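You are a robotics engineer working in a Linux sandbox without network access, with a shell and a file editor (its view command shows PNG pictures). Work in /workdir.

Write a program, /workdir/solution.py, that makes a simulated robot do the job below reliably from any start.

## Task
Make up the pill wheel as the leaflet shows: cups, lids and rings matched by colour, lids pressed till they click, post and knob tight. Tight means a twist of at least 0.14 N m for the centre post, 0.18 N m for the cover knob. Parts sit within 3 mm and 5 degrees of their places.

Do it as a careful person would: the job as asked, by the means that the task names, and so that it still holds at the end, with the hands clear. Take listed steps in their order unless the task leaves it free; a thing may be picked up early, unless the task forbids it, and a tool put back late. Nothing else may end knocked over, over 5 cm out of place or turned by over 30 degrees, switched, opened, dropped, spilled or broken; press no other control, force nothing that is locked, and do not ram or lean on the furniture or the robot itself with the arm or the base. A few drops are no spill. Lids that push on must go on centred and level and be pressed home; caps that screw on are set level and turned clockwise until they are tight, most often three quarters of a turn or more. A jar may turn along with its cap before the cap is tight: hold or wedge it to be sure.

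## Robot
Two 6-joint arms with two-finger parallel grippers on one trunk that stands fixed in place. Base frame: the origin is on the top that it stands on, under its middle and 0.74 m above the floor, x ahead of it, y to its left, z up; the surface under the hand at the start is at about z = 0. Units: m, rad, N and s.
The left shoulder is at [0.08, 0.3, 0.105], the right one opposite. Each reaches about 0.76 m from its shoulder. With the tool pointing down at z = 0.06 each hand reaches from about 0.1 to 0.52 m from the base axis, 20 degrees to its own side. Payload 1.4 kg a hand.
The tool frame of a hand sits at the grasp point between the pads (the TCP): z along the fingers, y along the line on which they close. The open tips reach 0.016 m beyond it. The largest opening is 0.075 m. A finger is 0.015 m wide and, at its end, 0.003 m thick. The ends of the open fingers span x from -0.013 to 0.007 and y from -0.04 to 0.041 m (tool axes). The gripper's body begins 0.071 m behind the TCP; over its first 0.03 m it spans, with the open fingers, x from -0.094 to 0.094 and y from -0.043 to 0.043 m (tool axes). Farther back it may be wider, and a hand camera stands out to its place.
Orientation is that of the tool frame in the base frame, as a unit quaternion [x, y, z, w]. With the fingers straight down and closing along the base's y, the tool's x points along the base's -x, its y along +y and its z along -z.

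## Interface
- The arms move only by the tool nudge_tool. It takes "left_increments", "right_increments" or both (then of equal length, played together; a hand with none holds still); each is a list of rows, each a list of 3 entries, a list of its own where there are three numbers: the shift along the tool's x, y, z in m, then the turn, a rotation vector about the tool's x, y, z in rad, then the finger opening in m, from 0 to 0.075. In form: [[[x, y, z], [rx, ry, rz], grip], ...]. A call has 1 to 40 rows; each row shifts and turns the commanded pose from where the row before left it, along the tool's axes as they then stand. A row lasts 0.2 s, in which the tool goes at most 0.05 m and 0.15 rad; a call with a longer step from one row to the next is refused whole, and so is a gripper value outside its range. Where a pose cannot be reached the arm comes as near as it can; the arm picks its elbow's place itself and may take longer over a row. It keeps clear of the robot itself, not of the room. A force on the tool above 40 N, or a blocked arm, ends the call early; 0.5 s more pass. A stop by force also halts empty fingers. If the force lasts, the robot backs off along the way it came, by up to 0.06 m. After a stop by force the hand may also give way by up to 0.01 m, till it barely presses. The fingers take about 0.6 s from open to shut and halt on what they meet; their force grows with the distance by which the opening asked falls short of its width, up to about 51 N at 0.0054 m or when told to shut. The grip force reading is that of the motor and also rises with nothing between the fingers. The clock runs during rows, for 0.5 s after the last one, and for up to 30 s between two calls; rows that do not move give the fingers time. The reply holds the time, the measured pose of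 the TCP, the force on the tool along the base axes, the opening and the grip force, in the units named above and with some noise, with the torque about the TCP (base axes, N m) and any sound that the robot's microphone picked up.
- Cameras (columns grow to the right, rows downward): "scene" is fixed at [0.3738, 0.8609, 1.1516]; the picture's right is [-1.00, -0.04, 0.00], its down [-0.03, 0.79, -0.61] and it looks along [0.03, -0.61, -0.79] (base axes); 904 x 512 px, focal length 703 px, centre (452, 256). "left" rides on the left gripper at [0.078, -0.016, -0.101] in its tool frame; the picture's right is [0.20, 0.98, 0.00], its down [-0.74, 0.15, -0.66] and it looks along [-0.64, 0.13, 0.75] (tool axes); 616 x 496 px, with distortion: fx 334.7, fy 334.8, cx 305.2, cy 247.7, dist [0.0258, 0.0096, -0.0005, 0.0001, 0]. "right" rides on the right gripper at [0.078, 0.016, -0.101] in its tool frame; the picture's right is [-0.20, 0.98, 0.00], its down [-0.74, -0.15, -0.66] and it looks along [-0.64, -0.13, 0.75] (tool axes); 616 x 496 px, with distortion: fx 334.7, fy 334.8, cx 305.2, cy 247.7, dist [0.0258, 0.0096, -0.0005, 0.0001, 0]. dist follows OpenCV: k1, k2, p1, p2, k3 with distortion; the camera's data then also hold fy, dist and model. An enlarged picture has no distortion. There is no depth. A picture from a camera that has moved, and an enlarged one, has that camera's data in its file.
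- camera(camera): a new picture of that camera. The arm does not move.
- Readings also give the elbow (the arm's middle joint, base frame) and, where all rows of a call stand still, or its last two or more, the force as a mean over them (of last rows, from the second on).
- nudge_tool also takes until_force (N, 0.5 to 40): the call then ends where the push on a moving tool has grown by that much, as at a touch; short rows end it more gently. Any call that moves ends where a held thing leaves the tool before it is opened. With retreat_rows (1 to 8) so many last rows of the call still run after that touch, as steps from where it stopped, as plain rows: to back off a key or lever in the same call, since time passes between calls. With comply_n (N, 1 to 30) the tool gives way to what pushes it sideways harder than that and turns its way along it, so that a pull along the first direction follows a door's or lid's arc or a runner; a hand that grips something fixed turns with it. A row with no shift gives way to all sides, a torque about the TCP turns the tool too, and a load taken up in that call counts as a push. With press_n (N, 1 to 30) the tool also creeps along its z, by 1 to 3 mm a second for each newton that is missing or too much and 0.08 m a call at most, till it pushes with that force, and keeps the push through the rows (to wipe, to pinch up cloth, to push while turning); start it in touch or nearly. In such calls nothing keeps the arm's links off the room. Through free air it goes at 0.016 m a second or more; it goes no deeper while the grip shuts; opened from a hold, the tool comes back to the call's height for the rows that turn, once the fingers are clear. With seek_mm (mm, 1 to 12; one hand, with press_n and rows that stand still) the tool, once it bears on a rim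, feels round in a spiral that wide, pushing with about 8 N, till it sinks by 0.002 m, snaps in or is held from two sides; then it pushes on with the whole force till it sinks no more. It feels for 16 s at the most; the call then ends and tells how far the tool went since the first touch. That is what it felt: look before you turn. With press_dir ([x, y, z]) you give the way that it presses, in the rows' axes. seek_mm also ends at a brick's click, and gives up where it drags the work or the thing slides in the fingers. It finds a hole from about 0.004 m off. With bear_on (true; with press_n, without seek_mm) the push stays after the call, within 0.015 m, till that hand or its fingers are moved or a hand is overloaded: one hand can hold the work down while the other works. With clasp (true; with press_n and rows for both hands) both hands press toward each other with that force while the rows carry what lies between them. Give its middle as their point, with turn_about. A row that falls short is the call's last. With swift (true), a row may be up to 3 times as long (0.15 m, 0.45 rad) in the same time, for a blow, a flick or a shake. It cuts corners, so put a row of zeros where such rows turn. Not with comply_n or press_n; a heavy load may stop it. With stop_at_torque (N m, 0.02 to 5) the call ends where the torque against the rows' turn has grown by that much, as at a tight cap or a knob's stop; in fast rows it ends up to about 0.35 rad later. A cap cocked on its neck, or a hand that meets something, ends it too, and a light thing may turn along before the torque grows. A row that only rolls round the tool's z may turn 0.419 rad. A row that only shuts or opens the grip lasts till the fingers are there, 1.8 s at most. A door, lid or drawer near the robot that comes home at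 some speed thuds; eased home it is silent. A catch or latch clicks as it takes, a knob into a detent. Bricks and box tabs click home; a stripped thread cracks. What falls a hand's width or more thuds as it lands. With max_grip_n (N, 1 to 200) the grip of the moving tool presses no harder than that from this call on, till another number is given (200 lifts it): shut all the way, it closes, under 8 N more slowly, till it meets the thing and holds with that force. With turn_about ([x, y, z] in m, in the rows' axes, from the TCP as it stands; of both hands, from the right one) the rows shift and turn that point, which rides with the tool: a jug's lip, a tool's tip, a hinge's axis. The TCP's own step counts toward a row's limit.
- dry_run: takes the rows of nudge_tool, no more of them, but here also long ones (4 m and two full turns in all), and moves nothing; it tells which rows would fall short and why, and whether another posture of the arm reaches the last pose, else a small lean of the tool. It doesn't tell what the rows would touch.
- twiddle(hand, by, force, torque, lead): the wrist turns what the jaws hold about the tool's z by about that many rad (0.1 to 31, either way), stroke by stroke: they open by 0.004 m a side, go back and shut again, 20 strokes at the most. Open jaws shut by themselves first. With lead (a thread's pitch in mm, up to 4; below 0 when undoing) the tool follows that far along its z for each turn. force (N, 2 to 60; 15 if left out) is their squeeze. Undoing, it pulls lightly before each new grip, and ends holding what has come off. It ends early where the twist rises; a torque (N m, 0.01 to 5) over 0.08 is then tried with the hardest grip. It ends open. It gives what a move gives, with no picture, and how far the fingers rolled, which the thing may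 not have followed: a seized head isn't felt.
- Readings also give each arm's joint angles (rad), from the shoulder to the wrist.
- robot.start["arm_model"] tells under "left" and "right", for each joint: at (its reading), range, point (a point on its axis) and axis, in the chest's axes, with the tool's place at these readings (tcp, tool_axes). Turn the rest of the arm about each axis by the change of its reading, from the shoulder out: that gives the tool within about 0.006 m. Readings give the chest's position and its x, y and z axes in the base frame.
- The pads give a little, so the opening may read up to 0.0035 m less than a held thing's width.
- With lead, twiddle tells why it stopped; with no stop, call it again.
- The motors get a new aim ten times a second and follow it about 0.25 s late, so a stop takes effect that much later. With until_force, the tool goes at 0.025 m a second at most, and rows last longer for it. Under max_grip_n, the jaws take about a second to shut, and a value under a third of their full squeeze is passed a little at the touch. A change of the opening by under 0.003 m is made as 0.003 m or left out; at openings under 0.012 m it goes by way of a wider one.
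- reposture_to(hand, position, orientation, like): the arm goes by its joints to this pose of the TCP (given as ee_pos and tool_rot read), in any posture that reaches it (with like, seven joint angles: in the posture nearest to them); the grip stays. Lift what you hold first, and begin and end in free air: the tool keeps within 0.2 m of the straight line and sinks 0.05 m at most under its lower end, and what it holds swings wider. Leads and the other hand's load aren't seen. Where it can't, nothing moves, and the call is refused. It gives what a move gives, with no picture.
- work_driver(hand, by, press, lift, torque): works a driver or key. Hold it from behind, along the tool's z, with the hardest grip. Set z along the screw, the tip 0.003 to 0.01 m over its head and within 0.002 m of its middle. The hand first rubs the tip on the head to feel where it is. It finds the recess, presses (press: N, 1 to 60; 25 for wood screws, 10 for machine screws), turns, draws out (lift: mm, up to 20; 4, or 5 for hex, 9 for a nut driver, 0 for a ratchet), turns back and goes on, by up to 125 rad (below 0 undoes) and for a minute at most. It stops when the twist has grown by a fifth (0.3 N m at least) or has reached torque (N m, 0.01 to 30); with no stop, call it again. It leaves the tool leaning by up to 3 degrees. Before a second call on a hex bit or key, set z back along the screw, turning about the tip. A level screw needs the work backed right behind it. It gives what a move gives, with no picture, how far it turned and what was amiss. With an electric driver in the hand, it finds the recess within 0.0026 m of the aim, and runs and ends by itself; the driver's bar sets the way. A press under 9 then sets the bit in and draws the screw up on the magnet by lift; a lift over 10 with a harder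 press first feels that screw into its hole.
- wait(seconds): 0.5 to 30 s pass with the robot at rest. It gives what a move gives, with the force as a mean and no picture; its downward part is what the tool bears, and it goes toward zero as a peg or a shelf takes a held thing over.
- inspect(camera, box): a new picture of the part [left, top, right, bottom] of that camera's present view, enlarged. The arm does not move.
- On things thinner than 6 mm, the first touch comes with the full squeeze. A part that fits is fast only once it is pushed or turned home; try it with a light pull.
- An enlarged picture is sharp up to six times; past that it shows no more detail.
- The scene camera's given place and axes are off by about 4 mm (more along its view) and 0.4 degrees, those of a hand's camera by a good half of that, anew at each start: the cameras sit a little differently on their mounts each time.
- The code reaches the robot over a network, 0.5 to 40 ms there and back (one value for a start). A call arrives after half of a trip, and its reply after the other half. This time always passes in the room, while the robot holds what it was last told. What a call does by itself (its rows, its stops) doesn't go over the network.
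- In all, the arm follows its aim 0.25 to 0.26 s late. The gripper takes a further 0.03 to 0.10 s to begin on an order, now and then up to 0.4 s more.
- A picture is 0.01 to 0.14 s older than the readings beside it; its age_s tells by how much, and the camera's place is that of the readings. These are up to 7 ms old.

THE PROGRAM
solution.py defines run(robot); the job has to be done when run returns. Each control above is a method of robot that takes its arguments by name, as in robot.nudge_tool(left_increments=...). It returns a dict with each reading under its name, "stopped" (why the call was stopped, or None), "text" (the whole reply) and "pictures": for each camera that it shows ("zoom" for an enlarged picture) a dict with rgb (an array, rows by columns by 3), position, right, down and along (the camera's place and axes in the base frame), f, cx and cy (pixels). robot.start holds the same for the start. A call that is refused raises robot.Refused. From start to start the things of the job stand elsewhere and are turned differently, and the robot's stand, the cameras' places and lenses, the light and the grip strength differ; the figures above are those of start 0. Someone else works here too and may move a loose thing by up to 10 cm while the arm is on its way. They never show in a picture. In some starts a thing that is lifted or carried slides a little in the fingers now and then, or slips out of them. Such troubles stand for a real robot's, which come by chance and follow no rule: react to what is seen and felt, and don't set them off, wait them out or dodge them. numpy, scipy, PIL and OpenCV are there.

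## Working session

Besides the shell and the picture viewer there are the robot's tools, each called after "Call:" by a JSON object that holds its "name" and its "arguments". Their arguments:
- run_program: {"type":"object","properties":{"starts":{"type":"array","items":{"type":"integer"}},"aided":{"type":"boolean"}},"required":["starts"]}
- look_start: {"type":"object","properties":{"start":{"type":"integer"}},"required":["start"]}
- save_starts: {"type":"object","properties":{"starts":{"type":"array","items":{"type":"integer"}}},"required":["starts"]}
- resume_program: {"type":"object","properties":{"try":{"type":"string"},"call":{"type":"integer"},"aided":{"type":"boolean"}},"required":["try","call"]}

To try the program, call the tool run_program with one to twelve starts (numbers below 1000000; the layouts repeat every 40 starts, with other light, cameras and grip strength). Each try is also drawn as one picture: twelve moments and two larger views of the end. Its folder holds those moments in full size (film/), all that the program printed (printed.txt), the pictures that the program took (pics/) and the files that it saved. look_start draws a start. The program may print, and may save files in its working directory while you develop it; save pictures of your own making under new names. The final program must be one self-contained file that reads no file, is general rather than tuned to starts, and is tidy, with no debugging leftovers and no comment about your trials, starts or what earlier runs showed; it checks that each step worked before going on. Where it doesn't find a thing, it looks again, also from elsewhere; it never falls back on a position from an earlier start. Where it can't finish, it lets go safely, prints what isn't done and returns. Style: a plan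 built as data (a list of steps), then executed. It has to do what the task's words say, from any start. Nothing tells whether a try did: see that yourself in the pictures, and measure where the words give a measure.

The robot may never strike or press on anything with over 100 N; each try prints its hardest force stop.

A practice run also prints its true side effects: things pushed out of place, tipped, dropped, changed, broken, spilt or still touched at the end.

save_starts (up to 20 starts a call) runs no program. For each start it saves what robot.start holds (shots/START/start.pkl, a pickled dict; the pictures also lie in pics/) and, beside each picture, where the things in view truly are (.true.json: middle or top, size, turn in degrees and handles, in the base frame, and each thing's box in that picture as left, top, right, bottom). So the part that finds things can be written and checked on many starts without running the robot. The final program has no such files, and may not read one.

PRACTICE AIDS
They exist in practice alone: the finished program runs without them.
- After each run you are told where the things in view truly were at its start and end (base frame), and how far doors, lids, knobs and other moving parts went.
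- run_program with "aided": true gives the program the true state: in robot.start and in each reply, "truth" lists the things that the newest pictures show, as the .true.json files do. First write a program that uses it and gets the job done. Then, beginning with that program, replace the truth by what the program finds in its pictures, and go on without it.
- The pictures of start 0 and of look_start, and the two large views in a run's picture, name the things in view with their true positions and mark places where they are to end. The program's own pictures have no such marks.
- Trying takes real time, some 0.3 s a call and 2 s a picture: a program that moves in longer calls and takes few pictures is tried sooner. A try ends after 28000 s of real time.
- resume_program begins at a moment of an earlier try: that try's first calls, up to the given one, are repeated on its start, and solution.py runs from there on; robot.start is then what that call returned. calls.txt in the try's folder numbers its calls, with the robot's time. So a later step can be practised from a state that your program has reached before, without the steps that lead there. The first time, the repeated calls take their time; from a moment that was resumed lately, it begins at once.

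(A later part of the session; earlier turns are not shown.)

```bash
cd /workdir && cat src/a_head.py src/b_view.py src/c_arm.py
```

```text
"""Makes up the pill wheel: post, cups, lids, cover and knob, in the leaflet's order.

The left hand assembles with its fingers upright. Things beyond that reach are
first fetched to a free spot, by the right hand or by the leaning left hand.
Every grasp and every fit is lined up and checked with the hand's own camera.
"""
import itertools
from dataclasses import dataclass
from functools import cached_property, lru_cache

import cv2
import numpy as np
from scipy.optimize import least_squares
from scipy.spatial import ConvexHull
from scipy.spatial.transform import Rotation

# The kit. Outlines are solids of revolution: (radius, height) of each rim, in metres.
COLOURS = ("red", "orange", "yellow", "green", "blue", "purple", "pink")  # clockwise
DECK = 0.014
RING_CIRCLE = 0.058
DISC = ((0.1, 0.0), (0.1, 0.0125), (0.0985, DECK))
RING = ((0.021, DECK), (0.021, DECK + 0.009))
STUD_TOP = 0.025
POST_BODY, POST_TOP = 0.042, 0.068
COVER_RADIUS, COVER_ROOF, BORE_RADIUS = 0.085, 0.042, 0.0037
SEAT_HEIGHTS = {"post": DECK, "cup": DECK, "lid": DECK + 0.022, "cover": DECK + 0.002, "knob": DECK + 0.059}
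SHAPES = {
    "cup": ((0.015, 0.0), (0.01735, 0.002), (0.0174, 0.0215), (0.015, 0.028)),
    "lid": ((0.0178, 0.0), (0.0176, 0.0103), (0.0167, 0.0113)),
    "knob": ((0.0143, 0.0), (0.0147, 0.014), (0.012, 0.018)),
    "post": ((0.0126, 0.0), (0.0124, POST_BODY)),
    "cover": ((0.0169, 0.04), (0.0169, 0.0558), (0.016, 0.057)),  # its hub
}
COLOURLESS = {  # told by their edges alone, those of bore and stud included
    "post": ((0.0, 0.0), *SHAPES["post"], (0.0027, POST_BODY), (0.0027, POST_TOP), (0.0, POST_TOP)),
    "cover": (*SHAPES["cover"], (BORE_RADIUS, 0.057)),
}
HUES = {  # first hue, last hue, least and greatest saturation
    "red": (-6, 16, 0.52, 1.0), "orange": (16, 34, 0.62, 1.0), "yellow": (37, 62, 0.6, 1.0),
    "green": (85, 148, 0.25, 1.0), "teal": (150, 192, 0.25, 1.0), "blue": (198, 245, 0.22, 1.0),
    "purple": (250, 308, 0.22, 1.0), "pink": (312, 367, 0.13, 0.56),
}
HUES_IN_SHEEN = {"red": (4, 14, 0.36, 1.0), "orange": (17, 29.5, 0.48, 1.0), "yellow": (43, 66, 0.42, 1.0)}
WHITE_TINT, GRIPPER_TINT = (1.04, 1.0, 0.93), (1.09, 1.0, 0.85)

UP = np.array([0.0, 0.0, 1.0])
FINGERS_DOWN = np.diag([-1.0, 1.0, -1.0])


class Trouble(Exception):
    """A step did not come out as it should."""


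def turn(vector):
    return cv2.Rodrigues(np.asarray(vector, float))[0]


def turn_vector(matrix):
    return Rotation.from_matrix(matrix).as_rotvec()


def heading(angle):
    return np.array([np.cos(angle), np.sin(angle), 0.0])


def bearing(vector):
    return np.arctan2(vector[1], vector[0])


def wrap(angle):
    return (angle + np.pi) % (2 * np.pi) - np.pi


def span(a, b):
    """Distance between two places, seen from above."""
    return float(np.hypot(a[0] - b[0], a[1] - b[1]))


@dataclass
class Pose:
    R: np.ndarray
    p: np.ndarray

    def __matmul__(self, other):
        if isinstance(other, Pose):
            return Pose(self.R @ other.R, self.R @ other.p + self.p)
        return np.asarray(other, float) @ self.R.T + self.p

    def inverse(self):
        return Pose(self.R.T, -self.R.T @ self.p)

    def shifted(self, by):
        return Pose(self.R, self.p + by)

    @property
    def tilt(self):
        return float(np.arccos(np.clip(self.R[2, 2], -1, 1)))


def standing(place, yaw=0.0):
    return Pose(turn(UP * yaw), np.array(place, float))


def facing(yaw, pitch=0.0):
    """Tool axes with a level closing line, the fingers leaning toward yaw by pitch."""
    return turn(UP * yaw) @ turn([0, -pitch, 0]) @ FINGERS_DOWN


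def ring_place(colour):
    return RING_CIRCLE * heading(-2 * np.pi * COLOURS.index(colour) / len(COLOURS))


# ---------------------------------------------------------------- pictures

class View:
    """A picture without distortion, and the pose of the camera that took it."""

    def __init__(self, picture, gains=(1.0, 1.0, 1.0)):
        self.focal = np.array([picture["f"], picture.get("fy", picture["f"])], float)
        self.centre = np.array([picture["cx"], picture["cy"]], float)
        self.K = np.array([[self.focal[0], 0, self.centre[0]], [0, self.focal[1], self.centre[1]], [0, 0, 1]])
        rgb = np.ascontiguousarray(picture["rgb"])
        if "dist" in picture:
            rgb = cv2.undistort(rgb, self.K, np.array(picture["dist"], float))
        axes = np.array([picture["right"], picture["down"], picture["along"]], float).T
        self.pose = Pose(Rotation.from_matrix(axes).as_matrix(), np.array(picture["position"], float))
        self.size = np.array(rgb.shape[1::-1])
        self.rgb = np.minimum(rgb * np.float32(gains) / 255, 1)
        self.light = self.rgb ** 2.2
        self.tone = cv2.transform(np.log(self.rgb + 0.08), np.array([[1, -1, 0], [0, -1, 1], [0.13, 0.13, 0.13]]))
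        smooth = cv2.GaussianBlur(self.rgb, (0, 0), 0.8)
        self.hue, self.sat, self.val = cv2.split(cv2.cvtColor(smooth, cv2.COLOR_RGB2HSV))
        wood = self.coloured(26, 47, 0.24, 0.6) & (self.val > 0.35)
        enough = wood.mean() > 0.03
        self.wood_val = float(np.percentile(self.val[wood], 60)) if enough else float(np.median(self.val))
        self.wood_sat = float(np.median(self.sat[wood])) if enough else 0.38
        self.masks, self.slants = {}, {}
        self.gripper = self.mask("dark")

    def project(self, points):
        local = (np.asarray(points, float) - self.pose.p) @ self.pose.R
        return local[..., :2] / np.maximum(local[..., 2:], 1e-3) * self.focal + self.centre

    def scale(self, point):
        """Pixels to a metre at that point."""
        return self.focal[0] / max((point - self.pose.p) @ self.pose.R[:, 2], 1e-3)

    def shows(self, point, margin=0.0):
        """Whether the point, with this many metres round it, is inside the picture."""
        pixel, rim = self.project(point), margin * self.scale(point)
        return bool((pixel > rim).all() and (pixel < self.size - rim).all())

    def covered(self, balls):
        """A mask of what these spheres hide."""
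        hidden = np.zeros(self.val.shape, np.float32)
        for *middle, radius in balls:
            if radius * self.scale(middle) < 0.4 * self.focal[0]:
                cv2.circle(hidden, self.project(middle).clip(-5000, 5000).astype(int).tolist(), int(radius * self.scale(middle)), 1, -1)
        return hidden

    def coloured(self, first, last, least, most):
        return ((self.hue - first) % 360 < last - first) & (self.sat > least) & (self.sat <= most)

    def mask(self, paint):
        """How well each pixel agrees with a paint, from 0 to 1."""
        if paint not in self.masks:
            value = self.val / self.wood_val
            if paint in HUES:
                found = self.coloured(*HUES[paint]) & (value > 0.14)
                if paint in HUES_IN_SHEEN:
                    found |= self.coloured(*HUES_IN_SHEEN[paint]) & (value > 0.95)
            elif paint.startswith("pale"):
                first, last = HUES[paint.split()[1]][:2]
                found = self.coloured(first - 8, last + 8, 0.08, 1.0)
            elif paint == "grey":
                found = np.clip((0.85 - self.sat / self.wood_sat) / 0.3, 0, 1) * (value > 0.3) * (value < 1.0)
            elif paint == "clear":
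                found = np.clip((0.85 - self.sat / self.wood_sat) / 0.3, 0, 1) * (value > 0.45)
            elif paint == "paper":
                found = (self.sat < 0.62 * self.wood_sat) & (value > 0.6)
            else:
                found = (value < 0.48) & (self.sat < 0.4)
            self.masks[paint] = found.astype(np.float32)
        return self.masks[paint]

    def edge_slants(self, blur):
        """The slant of the edge at each pixel, as a vector at twice its angle; short where the edge is faint."""
        if blur not in self.slants:
            smooth = cv2.GaussianBlur(np.log(self.rgb + 0.08), (0, 0), blur)
            across, down = (cv2.Sobel(smooth, -1, *order) * blur / 8 for order in ((1, 0), (0, 1)))
            slants = np.dstack([(down ** 2 - across ** 2).sum(2), -2 * (across * down).sum(2)])
            self.slants[blur] = slants / ((across ** 2 + down ** 2).sum(2, keepdims=True) + 0.0003)
        return self.slants[blur]


def white_balance(colours, tint):
    """Gains for red, green and blue that give these colours the tint they have in plain light."""
    levels = np.log(colours.reshape(-1, 3) + 0.004)
    cast = np.median(levels - levels[:, 1:2], axis=0) - np.log(tint)
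    return np.exp(-0.8 * (cast - cast.mean()))


class Camera:
    """A camera, freed of its colour cast. That shows on the white points named, or else on the hand's own gripper."""

    def __init__(self, robot, name, whites=None):
        self.robot, self.name = robot, name
        first = View(robot.start["pictures"][name])
        self.given, self.focal, self.centre, self.size = first.pose, first.focal, first.centre, first.size
        if whites is None:
            self.gains = white_balance(first.rgb[-70:-6, self.size[0] // 3:-self.size[0] // 3], GRIPPER_TINT)
        else:
            colours = [colour for colour in sample(first.rgb, first.project(whites)) if 0.45 < colour.max() < 0.98]
            self.gains = white_balance(np.array(colours + [WHITE_TINT] * 10), WHITE_TINT)

    def view(self, pose, at=None, radius=0.04):
        """A new picture; enlarged round a point, if one is named, as seen from the camera's pose."""
        if at is None:
            return View(self.robot.camera(camera=self.name)["pictures"][self.name], self.gains)
        local = pose.inverse() @ at
        depth = max(local[2], 0.03)
        half = self.size * np.clip(radius * self.focal[0] * np.linalg.norm(local) / depth ** 2 / self.size[1], 1 / 12, 0.5)
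        middle = np.clip(local[:2] / depth * self.focal + self.centre, half, self.size - half)
        box = np.concatenate([middle - half, middle + half]).round().tolist()
        return View(self.robot.inspect(camera=self.name, box=box)["pictures"]["zoom"], self.gains)

    def look(self, at=None, radius=0.04):
        view = self.view(self.given, at, radius)
        view.pose = self.given
        return view


def sample(image, pixels):
    grid = np.asarray(pixels, np.float32)
    rows = grid.reshape(-1, grid.shape[-2], 2)
    return cv2.remap(image, rows, None, cv2.INTER_LINEAR).reshape(grid.shape[:-1] + image.shape[2:])


def rims(shape, place=(0.0, 0.0, 0.0), count=60):
    angles = np.linspace(0, 2 * np.pi, count, endpoint=False)
    circle = np.stack([np.cos(angles), np.sin(angles), 0 * angles], 1)
    return np.concatenate([circle * radius + UP * height for radius, height in shape]) + place


def silhouette(view, pose, points):
    pixels = view.project(pose @ points).astype(np.float32)
    order = cv2.convexHull(pixels, returnPoints=False)[:, 0]
    return points[order], pixels[order]


def outline(view, pose, points, count=64):
    """Evenly spaced points on a convex solid's outline, their pixels and outward normals."""
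    corners, pixels = silhouette(view, pose, points)
    sides = np.roll(pixels, -1, 0) - pixels
    lengths = np.linalg.norm(sides, axis=1) + 1e-9
    ends = np.cumsum(lengths)
    along = (np.arange(count) + 0.5) * ends[-1] / count
    side = np.searchsorted(ends, along)
    part = (1 - (ends[side] - along) / lengths[side])[:, None]
    spots = corners[side] * (1 - part) + np.roll(corners, -1, 0)[side] * part
    seen = view.project(pose @ spots)
    normals = sides[side][:, ::-1] * [1, -1] / lengths[side][:, None]
    normals *= np.sign(((seen - pixels.mean(0)) * normals).sum(1))[:, None]
    return spots, seen, normals


def paint_tone(view, paint, pixels):
    """The colour that a paint has within this outline, or None if it isn't there."""
    left, top = np.clip(pixels.min(0), 0, view.size).astype(int)
    right, bottom = np.clip(pixels.max(0) + 1, 0, view.size).astype(int)
    inside = np.zeros((bottom - top, right - left), np.uint8)
    if inside.size:
        cv2.fillConvexPoly(inside, (pixels - [left, top]).astype(np.int32), 1)
    tones = view.tone[top:bottom, left:right][inside * view.mask(paint)[top:bottom, left:right] > 0.5]
    return np.median(tones, axis=0) if len(tones) > 10 else None


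def edge_offsets(view, paint, pixels, normals, reach):
    """How far along each normal the paint ends; nan where it doesn't, or where a finger hides it."""
    tone = paint_tone(view, paint, pixels)
    if tone is None:
        return np.full(len(pixels), np.nan)
    steps = np.arange(-reach - 5, reach + 5.1, 0.5)
    line = pixels[:, None] + normals[:, None] * steps[:, None]
    unlike = np.square(sample(view.tone, line) - tone).sum(2)
    total = np.cumsum(1 - np.minimum(unlike / max(np.percentile(unlike[:, -4:].mean(1), 45), 0.01), 1), 1)
    fall = (2 * total[:, 7:-7] - total[:, :-14] - total[:, 14:]) / 7
    near = 1 - 0.4 * (steps[7:-7] / (reach + 2)) ** 2
    best = np.argmax(fall * near, 1)
    rough = steps[7:-7][best] + 0.25
    change = np.square(np.diff(sample(view.light, line), axis=1)).sum(2) + 1e-12
    middles = steps[:-1] + 0.25
    for width in (2.0, 1.5):
        weight = change * np.exp(-0.5 * ((middles - rough[:, None]) / width) ** 2)
        rough = (weight * middles).sum(1) / weight.sum(1)
    beyond = pixels + normals * (rough[:, None] + 4)
    good = ((beyond > 6) & (beyond < view.size - 6)).all(1) & (fall[np.arange(len(best)), best] > 0.2)
    return np.where(good & (sample(view.gripper, beyond) < 0.5), rough, np.nan)


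def fit(view, solids, guess, slack, sway, hidden_by=()):
    """Pulls the outlines of painted solids onto the picture's edges.

    slack (m) and sway (rad) say how far off the guess may be; hidden_by lists pixel
    polygons where no edge is to be taken. Returns the pose and the share of the
    outline in view that lies on an edge.
    """
    middle = np.mean([points.mean(0) for _, points in solids], 0)
    pose, share = guess, 0.0
    widest = max(3.0, min(40.0, np.max(slack) * view.scale(guess @ middle)))
    looseness = np.concatenate([np.broadcast_to(slack, 3), np.broadcast_to(sway, 3)])
    for reach in (widest, 0.6 * widest + 1, 0.25 * widest + 2, 3.0, 2.5):
        shapes = [(paint, silhouette(view, pose, points)[1]) for paint, points in solids]
        found, in_picture, in_all = [], 0, 0
        for index, (paint, points) in enumerate(solids):
            spots, pixels, normals = outline(view, pose, points)
            covers = [s for i, (p, s) in enumerate(shapes) if p == paint and i != index] + list(hidden_by)
            free = np.array([all(cv2.pointPolygonTest(c, tuple(map(float, u)), True) < -3 for c in covers) for u in pixels])
            offsets = edge_offsets(view, paint, pixels, normals, reach)
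            good = free & np.isfinite(offsets)
            in_picture += np.sum(free & ((pixels > 8) & (pixels < view.size - 8)).all(1) & (sample(view.gripper, pixels + 4 * normals) < 0.5))
            in_all += np.sum(free)
            found.append((spots[good], (pixels + normals * offsets[:, None])[good], normals[good]))
< truncated lines 324-330 >
...([((view.project(world + 1e-5 * axis) - edges) * normals).sum(1) - miss for axis in np.eye(3)], 1) / 1e-5
            slopes = np.hstack([pull, np.cross(world - pivot, pull)])
            weights = 1 / (1 + (miss / (0.3 * reach)) ** 2) / max(4.0, 0.1 * reach ** 2)
            moved = np.concatenate([pivot - guess @ middle, turn_vector(pose.R @ guess.R.T)])
            normal = slopes.T @ (slopes * weights[:, None]) + np.diag(looseness ** -2.0)
            step = -np.linalg.solve(normal, slopes.T @ (weights * miss) + moved * looseness ** -2.0)
            R = turn(step[3:]) @ pose.R
            pose = Pose(R, pivot + step[:3] - R @ middle)
        share = np.sum(np.abs(miss) < 1.0 + 0.00025 * view.scale(pivot)) / max(in_picture, 0.75 * in_all / len(solids) ** 0.5)
    return pose, share


def match(view, paint, points, guess, slack):
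    """Slides a solid's silhouette over the picture; returns the pose where it agrees best, and how well."""
    middle = guess @ points.mean(0)
    at = view.project(middle)
    shape = silhouette(view, guess, points)[1] - at
    shrink = min(1.0, 14 / np.abs(shape).max())
    body = np.zeros((45, 45), np.uint8)
    cv2.fillConvexPoly(body, np.round(shape * shrink + 22).astype(np.int32), 1)
    band = cv2.dilate(body, np.ones((9, 9), np.uint8)) - body
    kernel = (body / body.sum() - 0.7 * band / band.sum()).astype(np.float32)
    small = cv2.resize(view.mask(paint), None, fx=shrink, fy=shrink, interpolation=cv2.INTER_AREA)
    score = cv2.filter2D(small, -1, kernel, borderType=cv2.BORDER_CONSTANT)
    pixels = (np.stack(np.indices(score.shape)[::-1], -1) + 0.5) / shrink - 0.5
    score[np.linalg.norm(pixels - at, axis=2) > slack * view.scale(middle) + 1 / shrink] = -1
    best = np.unravel_index(np.argmax(score), score.shape)
    shift = view.pose.R[:, :2] @ (pixels[best] - at) / view.scale(middle)
    ray = (middle + shift - view.pose.p) / np.linalg.norm(middle + shift - view.pose.p)
    return guess.shifted(shift + ray * np.clip(shift[2] / max(-ray[2], 0.1), -slack, slack)), float(score[best])


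def visible_edges(view, pose, profile):
    """Points on the edges of those faces of a turned part that look toward the camera, and the way that each edge runs."""
    eye = pose.inverse() @ view.pose.p
    flank, circles, sides = np.cross(UP, heading(bearing(eye))), [], []
    for face in zip(profile, profile[1:]):
        (lower, bottom), (upper, top) = face
        for radius, height in face:
            out = rims(((1.0, 0.0),), count=int(245 * radius ** 0.5))
            circle = out * radius + UP * height
            circles.append(circle[((eye - circle) * (out * (top - bottom) + UP * (lower - upper))).sum(1) > 0])
        sides += [side * upper * flank + UP * height for side in (-1, 1) for height in np.arange(bottom + 0.002, top, 0.002)]
    circles = np.unique(np.vstack(circles), axis=0)
    return pose @ np.vstack([circles, sides]), np.vstack([np.cross(UP, circles), [0.01 * UP] * len(sides)]) @ pose.R.T


def match_edges(view, profile, guess, slack, sway):
    """Shifts and turns a part till its edges lie on the picture's, whatever their colour; returns the pose and how well."""
    def best_shift(pose, reach, step, depths):
        aside = np.arange(-reach, reach + step / 2, step)
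        grid = np.array(list(itertools.product(aside, aside, depths)))
        shifts = grid[np.hypot(grid[:, 0], grid[:, 1]) < reach + step / 2] @ [*view.pose.R.T[:2], sight_line(pose)]
        points, ways = visible_edges(view, pose, profile)
        slant = 2 * bearing((view.project(points + 0.01 * ways) - view.project(points)).T)
        slants = view.edge_slants(round(max(1.2, 0.45 * step * view.scale(guess @ middle)), 1))
        scores = (sample(slants, view.project(points + shifts[:, None])) * np.c_[np.cos(slant), np.sin(slant)]).sum(2).mean(1)
        return pose.shifted(shifts[np.argmax(scores)]), float(scores.max())

    def best_turn(pose, part, *search):
        sides = (-1, 0, 1) if np.max(sway) > 0.01 else (0,)
        turned = [Pose(turn(np.full(3, side * part) * sway), pose @ middle) @ pose.shifted(-(pose @ middle)) for side in sides]
        return max((best_shift(option, *search) for option in turned), key=lambda pair: pair[1])

    def sight_line(pose):
        return (pose @ middle - view.pose.p) / np.linalg.norm(pose @ middle - view.pose.p)

    middle = UP * np.mean(profile, 0)[1]
    found = [best_turn(guess, 0.55, slack, 0.001, [depth]) for depth in np.linspace(-slack, slack, 7)]
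    for part, step, kept in ((0.3, 0.0005, 3), (0.16, 0.0003, 1), (0.08, 0.0001, 1)):
        found = [best_turn(pose, part, 4 * step, step, np.linspace(-12, 12, 5) * step) for pose, _ in found]
        found = sorted(found, key=lambda pair: -pair[1])[:kept]
    return found[0]


# ---------------------------------------------------------------- arms

UPPER_ARM, FOREARM, WRIST_LINK = 0.264, 0.2522, 0.074
SHOULDER_OUT, SHOULDER_UP, ELBOW_BEND = 0.02, 0.105, 0.2404
CRANK = np.array([0.044, 0.0, 0.1664])  # from the grasp point to the wrist
STOP_WEIGHTS = np.array([1, 1, 0.4, 1, 1, 1])  # a nearly straight elbow has little reach left to give
WIDE_OPEN = 0.075
STILL = [0.0, 0.0, 0.0]
# What an arm's readings may be off by: joint zeros, place and slant of its foot, droop of the wrist, camera mount.
ERROR_SPREAD = np.array([0.02] * 3 + [0.05] * 3 + [0.015] * 3 + [0.008] * 2 + [0.02] * 2 + [0.004] * 3)


def linkage(root, joints):
    """Shoulder, elbow, forearm's end and wrist, and the pose of the tool."""
    swing, lift, elbow, nod, lean, roll = joints
    out = heading(swing)
    pitch = np.pi - ELBOW_BEND - lift - elbow - nod
    links = [root + SHOULDER_OUT * out + SHOULDER_UP * UP]
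    for length, slope in ((UPPER_ARM, lift), (FOREARM, lift + elbow), (WRIST_LINK, np.pi - pitch)):
        links.append(links[-1] + length * (np.sin(slope) * out + np.cos(slope) * UP))
    axes = wrist_axes(swing, pitch, lean, roll)
    return np.array(links), Pose(axes @ FINGERS_DOWN, links[-1] - axes @ CRANK)


def wrist_axes(swing, pitch, lean, roll):
    return turn(UP * swing) @ turn([0, -pitch, 0]) @ turn([lean, 0, 0]) @ turn(UP * roll)


def to_polar(root, pose):
    """Swing and radius of the wrist, height of the grasp point, and the hand's pitch, lean and roll."""
    axes = pose.R @ FINGERS_DOWN
    wrist = pose.p + axes @ CRANK - root
    local = turn(-UP * bearing(wrist)) @ axes
    return np.array([bearing(wrist), np.hypot(wrist[0], wrist[1]), pose.p[2], np.arctan2(-local[0, 2], local[2, 2]),
                     -np.arcsin(np.clip(local[1, 2], -1, 1)), np.arctan2(local[1, 0], local[1, 1])])


def from_polar(root, polar):
    swing, radius, height, pitch, lean, roll = polar
    axes = wrist_axes(swing, pitch, lean, roll)
    place = root + radius * heading(swing) - axes @ CRANK
    return Pose(axes @ FINGERS_DOWN, np.array([place[0], place[1], height]))


def joints_for(root, pose):
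    swing, radius, height, pitch, lean, roll = to_polar(root, pose)
    out = radius - WRIST_LINK * np.sin(pitch) - SHOULDER_OUT
    up = height + (pose.R @ FINGERS_DOWN @ CRANK)[2] + WRIST_LINK * np.cos(pitch) - SHOULDER_UP
    stretch = (out ** 2 + up ** 2 - UPPER_ARM ** 2 - FOREARM ** 2) / (2 * UPPER_ARM * FOREARM)
    elbow = np.arccos(np.clip(stretch, -1, 1))
    lift = np.arctan2(out, up) - np.arctan2(FOREARM * np.sin(elbow), UPPER_ARM + FOREARM * np.cos(elbow))
    return np.array([swing, lift, elbow, np.pi - ELBOW_BEND - pitch - lift - elbow, lean, roll])


def joint_errors(joints, errors):
    pitch = np.pi - ELBOW_BEND - joints[1:4].sum()
    return errors[:6] + [0, 0, 0, errors[11] * np.sin(pitch), errors[12] * np.sin(joints[4]), 0]


class Arm:
    """One arm. Its poses are true ones; what the motors read is corrected by the calibration."""

    def __init__(self, robot, side):
        self.robot, self.side = robot, side
        self.sign = 1 if side == "left" else -1
        self.root = np.array([0.06, 0.3 * self.sign, 0.0])
        back, inward = 2.58, 3.02
        self.lowest = np.array([-inward if self.sign > 0 else -back, -1.53, 0.1, -1.53, -1.53, -2.05])
        self.highest = np.array([back if self.sign > 0 else inward, 2.05, 2.8, 1.53, 1.53, 2.05])
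        self.errors = np.zeros(len(ERROR_SPREAD))
        self.calibrated = False
        self.gap = WIDE_OPEN
        self.load = self.hold = None  # the thing in the hand, and its pose in the tool's axes
        self.hold_as_seen = None
        self.clicked = False
        self.note(robot.start)
        self.camera = Camera(robot, side)
        self.mount = self.reading.inverse() @ self.camera.given
        self.mount_shift = np.zeros(3)

    def note(self, reply):
        self.reply = reply
        self.reading = Pose(Rotation.from_quat(reply[self.side + "_tool_rot"]).as_matrix(),
                            np.array(reply[self.side + "_ee_pos"], float))
        self.opening = reply[self.side + "_opening"]

    def foot(self, errors):
        slant = turn([errors[9], errors[10], 0])
        return Pose(slant, self.root - slant @ self.root + errors[6:9])

    def true_pose(self, reading, errors):
        joints = joints_for(self.root, reading)
        return self.foot(errors) @ linkage(self.root, joints + joint_errors(joints, errors))[1]

    def lens(self, errors):
        """The camera's pose in the tool's axes."""
        return Pose(turn(errors[13:16]) @ self.mount.R, self.mount.p + self.mount_shift)

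    @property
    def pose(self):
        return self.true_pose(self.reading, self.errors)

    def joints(self, pose):
        """What the joints have to read for the tool to be there."""
        true = joints_for(self.root, self.foot(self.errors).inverse() @ pose)
        return true - joint_errors(true - joint_errors(true, self.errors), self.errors)

    def reserve(self, pose):
        """How far the nearest joint stays from its stop, in rad; negative beyond reach."""
        read = self.joints(pose)
        both = np.array([read, read + joint_errors(read, self.errors)])
        return float(min(((both - self.lowest) * STOP_WEIGHTS).min(), (self.highest - both).min()))

    def aim(self, pose):
        """The reading that brings the tool there, or as near as the joints allow."""
        return linkage(self.root, np.clip(self.joints(pose), self.lowest + 0.01, self.highest - 0.01))[1]

    def nearest(self, pose, reserve=0.07):
        """The pose, leaned out and drawn in just enough to be within reach."""
        out = heading(bearing(pose.p - self.root))
        for lean in np.arange(0.0, 0.7, 0.025):
            eased = Pose(turn(np.cross(out, UP) * lean) @ pose.R, pose.p - 0.05 * lean * out)
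            if self.reserve(eased) > reserve:
                return eased
        return self.true_pose(self.aim(pose), self.errors)

    def rows(self, path):
        rows, last = [], self.reading
        for pose in path:
            aim = self.aim(self.nearest(pose, -0.01))
            for between in line(last, aim, 0.045, 0.14):
                step = last.inverse() @ between
                rows.append([step.p.tolist(), turn_vector(step.R).tolist(), self.gap])
                last = between
        return rows

    def keeps_clear(self, path):
        """Asks the robot whether the arm could follow the path without meeting the robot itself."""
        aims = [self.reading] + [self.aim(pose) for pose in path[::-1][::len(path) // 40 + 1][::-1]]
        steps = [a.inverse() @ b for a, b in zip(aims, aims[1:])]
        rows = [[step.p.tolist(), turn_vector(step.R).tolist(), self.gap] for step in steps]
        return not rows or "would meet" not in self.robot.dry_run(**{self.side + "_increments": rows})["text"]

    def play(self, rows, **options):
        """Runs the rows; tells whether they ended at the torque that the options name."""
        for first in range(0, len(rows), 40):
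            self.note(self.robot.nudge_tool(**{self.side + "_increments": rows[first:first + 40]}, **options))
            self.clicked |= any(sound in self.reply["text"] for sound in ("snap", "click"))
            if self.reply["stopped"]:
                if "stop_at_torque" in options and "torque" in self.reply["stopped"]:
                    return True
                raise Trouble(f"the {self.side} arm {self.reply['stopped']}")
            if "out of reach" in self.reply["text"]:
                break
        return False

    def pause(self, count=1):
        return [[STILL, STILL, self.gap]] * count

    def follow(self, path, **options):
        return self.play(self.rows(path) + self.pause(), **options)

    def move(self, goal, pace=0.02, **options):
        return self.follow(line(self.pose, goal, pace, 0.12), **options)

    def settle(self, goal, within=0.001, tries=4):
        """Nudges the trailing joints on until the tool is at the goal, by half steps once it has overshot."""
        before, part = np.zeros(3), 1.0
        for limit in [within] * tries + [2 * within] * 2:
            miss, swivel = goal.p - self.pose.p, turn_vector(goal.R @ self.pose.R.T)
            if np.linalg.norm(miss * [1, 1, 0.6]) < limit and np.linalg.norm(swivel) < 20 * limit:
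                return
            if miss @ before < -0.6 * before @ before:
                part = 0.6
            before = miss
            self.move(Pose(turn(part * swivel) @ self.pose.R, self.pose.p + part * miss))

    def downward(self):
        return (self.pose.R.T @ -UP).tolist()

    def press(self, force, depth=0.012):
        """Creeps straight down, by about that depth at most, until it pushes with that force."""
        self.play(self.pause(3 + int(depth / 0.0024)), press_n=force, press_dir=self.downward())

    def rise(self, height):
        goal = self.nearest(above(self.pose, height), 0.035)
        self.move(goal)
        self.settle(goal, 0.005, tries=2)

    def jaws(self, gap, **options):
        self.gap = float(np.clip(gap, 0, WIDE_OPEN))
        self.play(self.pause(3), **options)

    def grips(self, thing):
        return -0.006 < self.opening - thing.width < 0.002

    def look(self, at=None, radius=0.04):
        view = self.camera.view(self.pose @ self.lens(self.errors), at, radius)
        self.reading = view.pose @ self.mount.inverse()
        view.pose = self.pose @ self.lens(self.errors)
        view.gripper = view.gripper * view.covered(arm_balls(self, self.pose, self.opening)[0] + [0, 0, 0, 0.005])
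        return view


def above(pose, height):
    """Up from a pose of the tool; a leaning hand also draws back a little."""
    return pose.shifted(height * (UP - 0.35 * pose.R[:, 2] * [1, 1, 0]))


def line(start, end, pace, twist):
    """Poses in even steps after start, up to end."""
    shift, swivel = end.p - start.p, turn_vector(end.R @ start.R.T)
    count = int(max(np.linalg.norm(shift) / pace, np.linalg.norm(swivel) / twist)) + 1
    return [Pose(turn(swivel * k / count) @ start.R, start.p + shift * k / count) for k in range(1, count + 1)]
```

```bash
cd /workdir && cat src/d_table.py
```

```text
# ---------------------------------------------------------------- the table and the room on it

BULK = {  # radius, bottom and top of the cylinders that enclose each kind of thing
    "cup": ((0.0175, 0.0, 0.028),), "lid": ((0.018, 0.0, 0.011),), "knob": ((0.015, 0.0, 0.018),),
    "post": ((0.013, 0.0, POST_BODY), (0.01, POST_BODY, POST_TOP)),
    "cover": ((COVER_RADIUS, 0.0, COVER_ROOF), (0.017, COVER_ROOF, 0.057)),
}
PAGE_WIDTH, PAGE_HEIGHT, PAGE_LEAN = 0.42, 0.297, 0.49
WALL_BEHIND_PAGE = 0.22
LEDGE_HEIGHT, LEDGE_DEPTH = 0.37, 0.035  # on the wall
TUCKED = 0.21  # from an arm's foot to its wrist
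AHEAD, ASIDE = 0.0, 1.6  # swings of an arm, toward its own side
FIXTURES = np.array([[0, 0, 0.05, 0.04], [0, 0, 0.04, 0.1]]  # x, y, radius, top: the mast's foot and the arms' feet
                    + [[0.06, y, 0.045, 0.15] for y in (-0.3, 0.3)]
                    + [[0.06 + x, y + side, 0.024, 0.012] for y in (-0.3, 0.3) for x in (-0.016, 0.016)
                       for side in (-0.08, -0.05, 0.05, 0.08)])
MAST = np.array([[-0.35 * rise, 0, 0.08 + rise, 0.025] for rise in np.arange(0.02, 0.45, 0.025)])


@dataclass(eq=False)
class Thing:
    """A loose part. Its pose has the origin in the middle of its underside, and z along its axis."""
    kind: str
    paint: str
    pose: Pose = None
    fitted: bool = False
    tried: tuple = ()  # arms and tool axes with which taking it has failed
    missed_at: tuple = ()  # places where it was thought to be, and was not

    def __str__(self):
        return f"{self.paint} {self.kind}" if self.kind in ("cup", "lid") else self.kind

    @cached_property
    def points(self):
        return rims(SHAPES[self.kind])

    @property
    def middle(self):
        return self.pose @ self.points.mean(0)

    @property
    def upright(self):
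        return self.pose.tilt < 0.4

    @property
    def radius(self):
        return BULK[self.kind][0][0]

    @property
    def least_share(self):
        """How much of its outline has to be seen. The grey post stands out little."""
        return 0.35 if self.kind == "post" else 0.5

    @property
    def width(self):
        """Where the fingers take it."""
        return 2 * max(radius for radius, _ in SHAPES[self.kind])

    def pillars(self, pose):
        if pose.tilt < 0.4:
            return [[*pose.p[:2], radius, pose.p[2] + top] for radius, _, top in BULK[self.kind]]
        discs = [(pose @ (UP * height), radius) for radius, bottom, top in BULK[self.kind]
                 for height in np.linspace(bottom, top, 4)]
        return [[*middle[:2], radius, middle[2] + radius] for middle, radius in discs]

    @cached_property
    def shell(self):
        """Points that stand for the thing while it is carried."""
        circles = [(radius, height) for radius, bottom, top in BULK[self.kind] for height in (bottom, top)]
        circles += [(radius, 0.0) for radius in np.arange(0.01, self.radius - 0.01, 0.02)]
        return rims(circles, count=32 if self.kind == "cover" else 8)


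@lru_cache(maxsize=64)
def hand_balls(gap, sign):
    """Spheres that fill the fingers, the gripper and its camera: x, y, z in the tool's axes, and radius."""
    balls = []
    for z in (0.0145, 0.008, 0.0, -0.01, -0.022, -0.036, -0.052):
        radius = np.interp(z, (-0.06, -0.04, -0.02, 0.0, 0.016), (0.013, 0.011, 0.0065, 0.003, 0.0015))
        first, last = 0.007 - radius, z - 0.021 + 1.4 * radius
        for x in np.linspace(first, last, int((first - last) / max(1.3 * radius, 0.005)) + 2):
            balls += [[x, side * (gap / 2 + radius), z, radius] for side in (-1, 1)]
    balls += [[x, side * (gap / 2 + y), -0.06, 0.011] for x in (-0.087, -0.068, -0.003) for y in (0.008, 0.022) for side in (-1, 1)]
    balls += [[x, y, -0.085, 0.02] for x in (-0.076, -0.044, -0.012) for y in (-0.025, 0.0, 0.025)]
    balls += [[-0.044, 0, z, 0.033] for z in (-0.11, -0.14)]
    balls += [[0.03, -0.006 * sign, -0.12, 0.01], [0.055, -0.011 * sign, -0.115, 0.01], [0.084, -0.017 * sign, -0.109, 0.0185]]
    return np.array(balls)


def arm_balls(arm, pose, gap):
    """Spheres for the hand, for wrist and forearm, and for the upper arm."""
    hand = hand_balls(round(gap, 3), arm.sign)
    joints = joints_for(arm.root, pose)
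    shoulder, elbow, cuff, wrist = linkage(arm.root, joints)[0]
    ahead = np.cross(wrist - cuff, np.cross(heading(joints[0]), UP)) / -WRIST_LINK
    fore = [wrist, wrist + 0.055 * ahead] + [cuff + (elbow - cuff) * part for part in np.linspace(0, 1, 6)]
    upper = [shoulder + (elbow - shoulder) * part for part in np.linspace(0, 1, 7)]
    return (np.column_stack([pose @ hand[:, :3], hand[:, 3]]),
            np.column_stack([fore, np.full(len(fore), 0.038)]), np.column_stack([upper, np.full(len(upper), 0.033)]))


def gap_to_pillars(balls, pillars):
    if not len(pillars):
        return 1.0
    aside = np.linalg.norm(balls[:, None, :2] - pillars[:, :2], axis=2) - pillars[:, 2]
    above = balls[:, None, 2] - pillars[:, 3]
    distance = np.hypot(np.maximum(aside, 0), np.maximum(above, 0)) + np.minimum(np.maximum(aside, above), 0)
    return float((distance - balls[:, 3:]).min())


def gap_to_balls(balls, others):
    return float((np.linalg.norm(balls[:, None, :3] - others[:, :3], axis=2) - balls[:, 3:] - others[:, 3]).min())


class Table:
    """What is known to stand on the table."""

    def __init__(self, robot):
        self.robot = robot
        self.left, self.right = self.arms = Arm(robot, "left"), Arm(robot, "right")
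        links = [linkage(arm.root, joints_for(arm.root, arm.reading))[0] for arm in self.arms]
        self.scene = Camera(robot, "scene", np.vstack([np.linspace(*ends[k:k + 2], 60)[18:42] for ends in links for k in (0, 1)]))
        self.wheel = None  # its x points to the red ring
        self.wheel_in_scene = False  # whether the scene camera can see it
        self.leaflet = None  # origin in the middle of the page's lower edge, x out of the page
        self.last_seen = np.array([0.35, 0.15, 0.0])  # where a search begins
        self.ground = FIXTURES[:, :2].tolist()  # places known to lie on the table
        self.post, self.cover, self.knob = Thing("post", "grey"), Thing("cover", "clear"), Thing("knob", "teal")
        self.cups = {colour: Thing("cup", colour) for colour in COLOURS}
        self.lids = {colour: Thing("lid", colour) for colour in COLOURS}
        self.things = [self.post, *self.cups.values(), *self.lids.values(), self.cover, self.knob]

    def seat(self, thing):
        """Where the thing belongs, in the wheel's axes."""
        centre = ring_place(thing.paint) if thing.kind in ("cup", "lid") else np.zeros(3)
        return centre + UP * SEAT_HEIGHTS[thing.kind]

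    def move_wheel(self, pose):
        for thing in self.things:
            if thing.fitted:
                thing.pose = standing(pose @ self.seat(thing))
        self.wheel = pose

    def lose(self, thing):
        thing.missed_at += (thing.middle,)
        self.last_seen, thing.pose, thing.tried = thing.pose.p, None, ()

    def lose_wheel(self):
        self.last_seen, self.wheel = self.wheel.p, None

    def standing_things(self):
        held = [arm.load for arm in self.arms]
        return [thing for thing in self.things if thing.pose is not None and thing not in held]

    def on_wheel(self, place):
        return self.wheel is not None and span(place, self.wheel.p) < DISC[0][0]

    def missing(self):
        return [thing for thing in self.things if thing.pose is None]

    def other(self, arm):
        return self.right if arm is self.left else self.left

    @property
    def fixtures(self):
        """The robot's own feet, where the calibration has found them to stand."""
        return FIXTURES + np.append(self.left.errors[6:8], (0, 0))

    def pillars(self, without=None):
        pillars = [pillar for thing in self.standing_things() if thing is not without for pillar in thing.pillars(thing.pose)]
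        if self.wheel is not None:
            x, y, z = self.wheel.p
            pillars += [[x, y, 0.1, z + DECK], [x, y, 0.004, z + STUD_TOP]]
            pillars += [[*(self.wheel @ ring_place(colour))[:2], RING[1][0], z + RING[1][1]] for colour in COLOURS]
        return np.array(pillars + self.fixtures.tolist())

    def gap_to_leaflet(self, balls):
        if self.leaflet is None:
            return 1.0
        x, y, z = (self.leaflet.inverse() @ balls[:, :3]).T
        beyond = np.array([x * np.cos(PAGE_LEAN) + z * np.sin(PAGE_LEAN), np.abs(y) - PAGE_WIDTH / 2,
                           z - PAGE_HEIGHT * np.cos(PAGE_LEAN)])
        page = np.linalg.norm(np.maximum(beyond, 0), axis=0) + np.minimum(beyond.max(0), 0)
        wall = x + WALL_BEHIND_PAGE - np.clip(z + balls[:, 3] - LEDGE_HEIGHT, 0, LEDGE_DEPTH)
        return float((np.minimum(page, wall) - balls[:, 3]).min())


def tucked(arm, swing):
    return from_polar(arm.root, [swing * arm.sign, TUCKED, 0.13, 0, 0, 0])


def berth(table, arm):
    """Where the arm waits: out to its own side, as far as the wall allows."""
    poses = [from_polar(arm.root, [swing * arm.sign, radius, 0.14, 0, 0, 0]) for radius in (0.29, TUCKED) for swing in (1.5, 1.9)]
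    return max(poses, key=lambda pose: min(table.gap_to_leaflet(np.vstack(arm_balls(arm, pose, WIDE_OPEN))), 0.06))


class Room:
    """Tells how much room one arm has at a pose, among the things as they stand now.

    The other arm counts as waiting at its berth, with a wide margin, unless the room is for a move right now.
    """

    def __init__(self, table, arm, target=None, target_pose=None, right_now=False, floor=0.0):
        self.table, self.arm, self.floor, other = table, arm, floor, table.other(arm)
        self.pillars = table.pillars(without=target)
        self.aimed_at = np.array([])
        if target_pose is not None:
            self.aimed_at = np.array(target.pillars(target_pose))
            self.floor = min((target_pose @ target.shell)[:, 2].min(), 0.008)
        self.balls = np.vstack([MAST, *arm_balls(other, other.pose if right_now else berth(table, other), other.gap)])
        self.balls[:, 3] += 0.0 if right_now else 0.025
        self.own_margin = 0.012 if right_now else 0.025

    def at(self, pose, gap, carried=None):
        hand, fore, upper = arm_balls(self.arm, pose, gap)
        if carried is not None:
            hand = np.vstack([hand, np.column_stack([pose @ carried, np.zeros(len(carried))])])
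        moving = np.vstack([hand, fore])
        # The table and the thing aimed at are well known, so the hand may come nearer to them.
        known = min((moving[:, 2] - moving[:, 3]).min() - self.floor, gap_to_pillars(moving, self.aimed_at))
        return min(3 * known + 0.006, gap_to_pillars(moving, self.pillars), gap_to_balls(np.vstack([moving, upper]), self.balls),
                   gap_to_balls(np.vstack([hand, fore[:2]]), upper) - self.own_margin, self.table.gap_to_leaflet(moving))


def routes(table, arm, goal):
    """Paths to the goal, best first: up as far as needed, round the arm's foot, drawn in if need be, and down."""
    room = Room(table, arm, right_now=True)
    carried = None if arm.load is None else arm.hold @ arm.load.shell
    wanted = 0.025 if arm.calibrated else 0.04
    ends = [(pose.p, room.at(pose, arm.gap, carried) - 0.003) for pose in (arm.pose, goal)]
    start, end = (to_polar(arm.root, pose) for pose in (arm.pose, goal))
    hanging = 0.016 if carried is None else max(pose.p[2] - (pose @ carried)[:, 2].min() for pose in (arm.pose, goal))
    lowest = hanging + (POST_TOP + 0.02 if table.missing() else 0.05)
    tight = []
    detours = itertools.product((0.6, 0.32, 0.24, 0.18), np.arange(lowest, 0.22, 0.02))
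    for radius, height in sorted(detours, key=lambda detour: detour[1] - 0.2 * detour[0]):
        corners = [start.copy() for _ in range(3)] + [end.copy() for _ in range(3)]
        for index in (1, 2, 3, 4):
            corners[index][2] = max(corners[index][2], height)
        for index in (2, 3):
            corners[index][1] = min(corners[index][1], radius)
        path = []
        for a, b in zip(corners, corners[1:]):
            count = int(np.ceil(np.linalg.norm((b - a) / [0.03 / max(a[1], b[1], 0.25), 0.03, 0.025, 0.11, 0.11, 0.135])))
            path += [arm.nearest(from_polar(arm.root, a + (b - a) * k / count)) for k in range(1, count + 1)]
        spare = min((room.at(pose, arm.gap, carried) - min(wanted, *(had + 0.25 * span(pose.p, place) for place, had in ends))
                     for pose in path), default=0.0)
        if spare >= 0:
            yield path
        elif spare >= 0.008 - wanted:
            tight.append((spare, path))
    yield from (path for _, path in sorted(tight, key=lambda option: -option[0]))


def passable(table, arm, goal, drop=0.0):
    """Whether the hand gets to the goal, the last stretch straight down, without meeting the robot itself."""
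    park(table, table.other(arm))
    leeway = [goal.shifted(0.003 * (heading(angle) - UP)) for angle in np.arange(0, 6, 1.5)]
    paths = routes(table, arm, arm.nearest(above(goal, drop)))
    return any(arm.keeps_clear(path + leeway) for path in itertools.islice(paths, 0, 5, 2))


def travel(table, arm, goal):
    """Takes the hand to the goal, or as near as it reaches, with the other arm out of the way."""
    park(table, table.other(arm))
    go(table, arm, goal)


def go(table, arm, goal):
    goal = arm.nearest(goal)
    for _ in range(4):
        path = next(filter(arm.keeps_clear, routes(table, arm, goal)), None) or next(routes(table, arm, goal), None)
        if path is None:
            raise Trouble(f"the {arm.side} arm has no free way")
        arm.follow(path)
        if np.linalg.norm(arm.pose.p - goal.p) < 0.025 and np.linalg.norm(turn_vector(arm.pose.R @ goal.R.T)) < 0.15:
            return
    raise Trouble(f"the {arm.side} arm falls short")


def park(table, arm):
    if span(arm.pose.p, berth(table, arm).p) > 0.06:
        go(table, arm, berth(table, arm))
```

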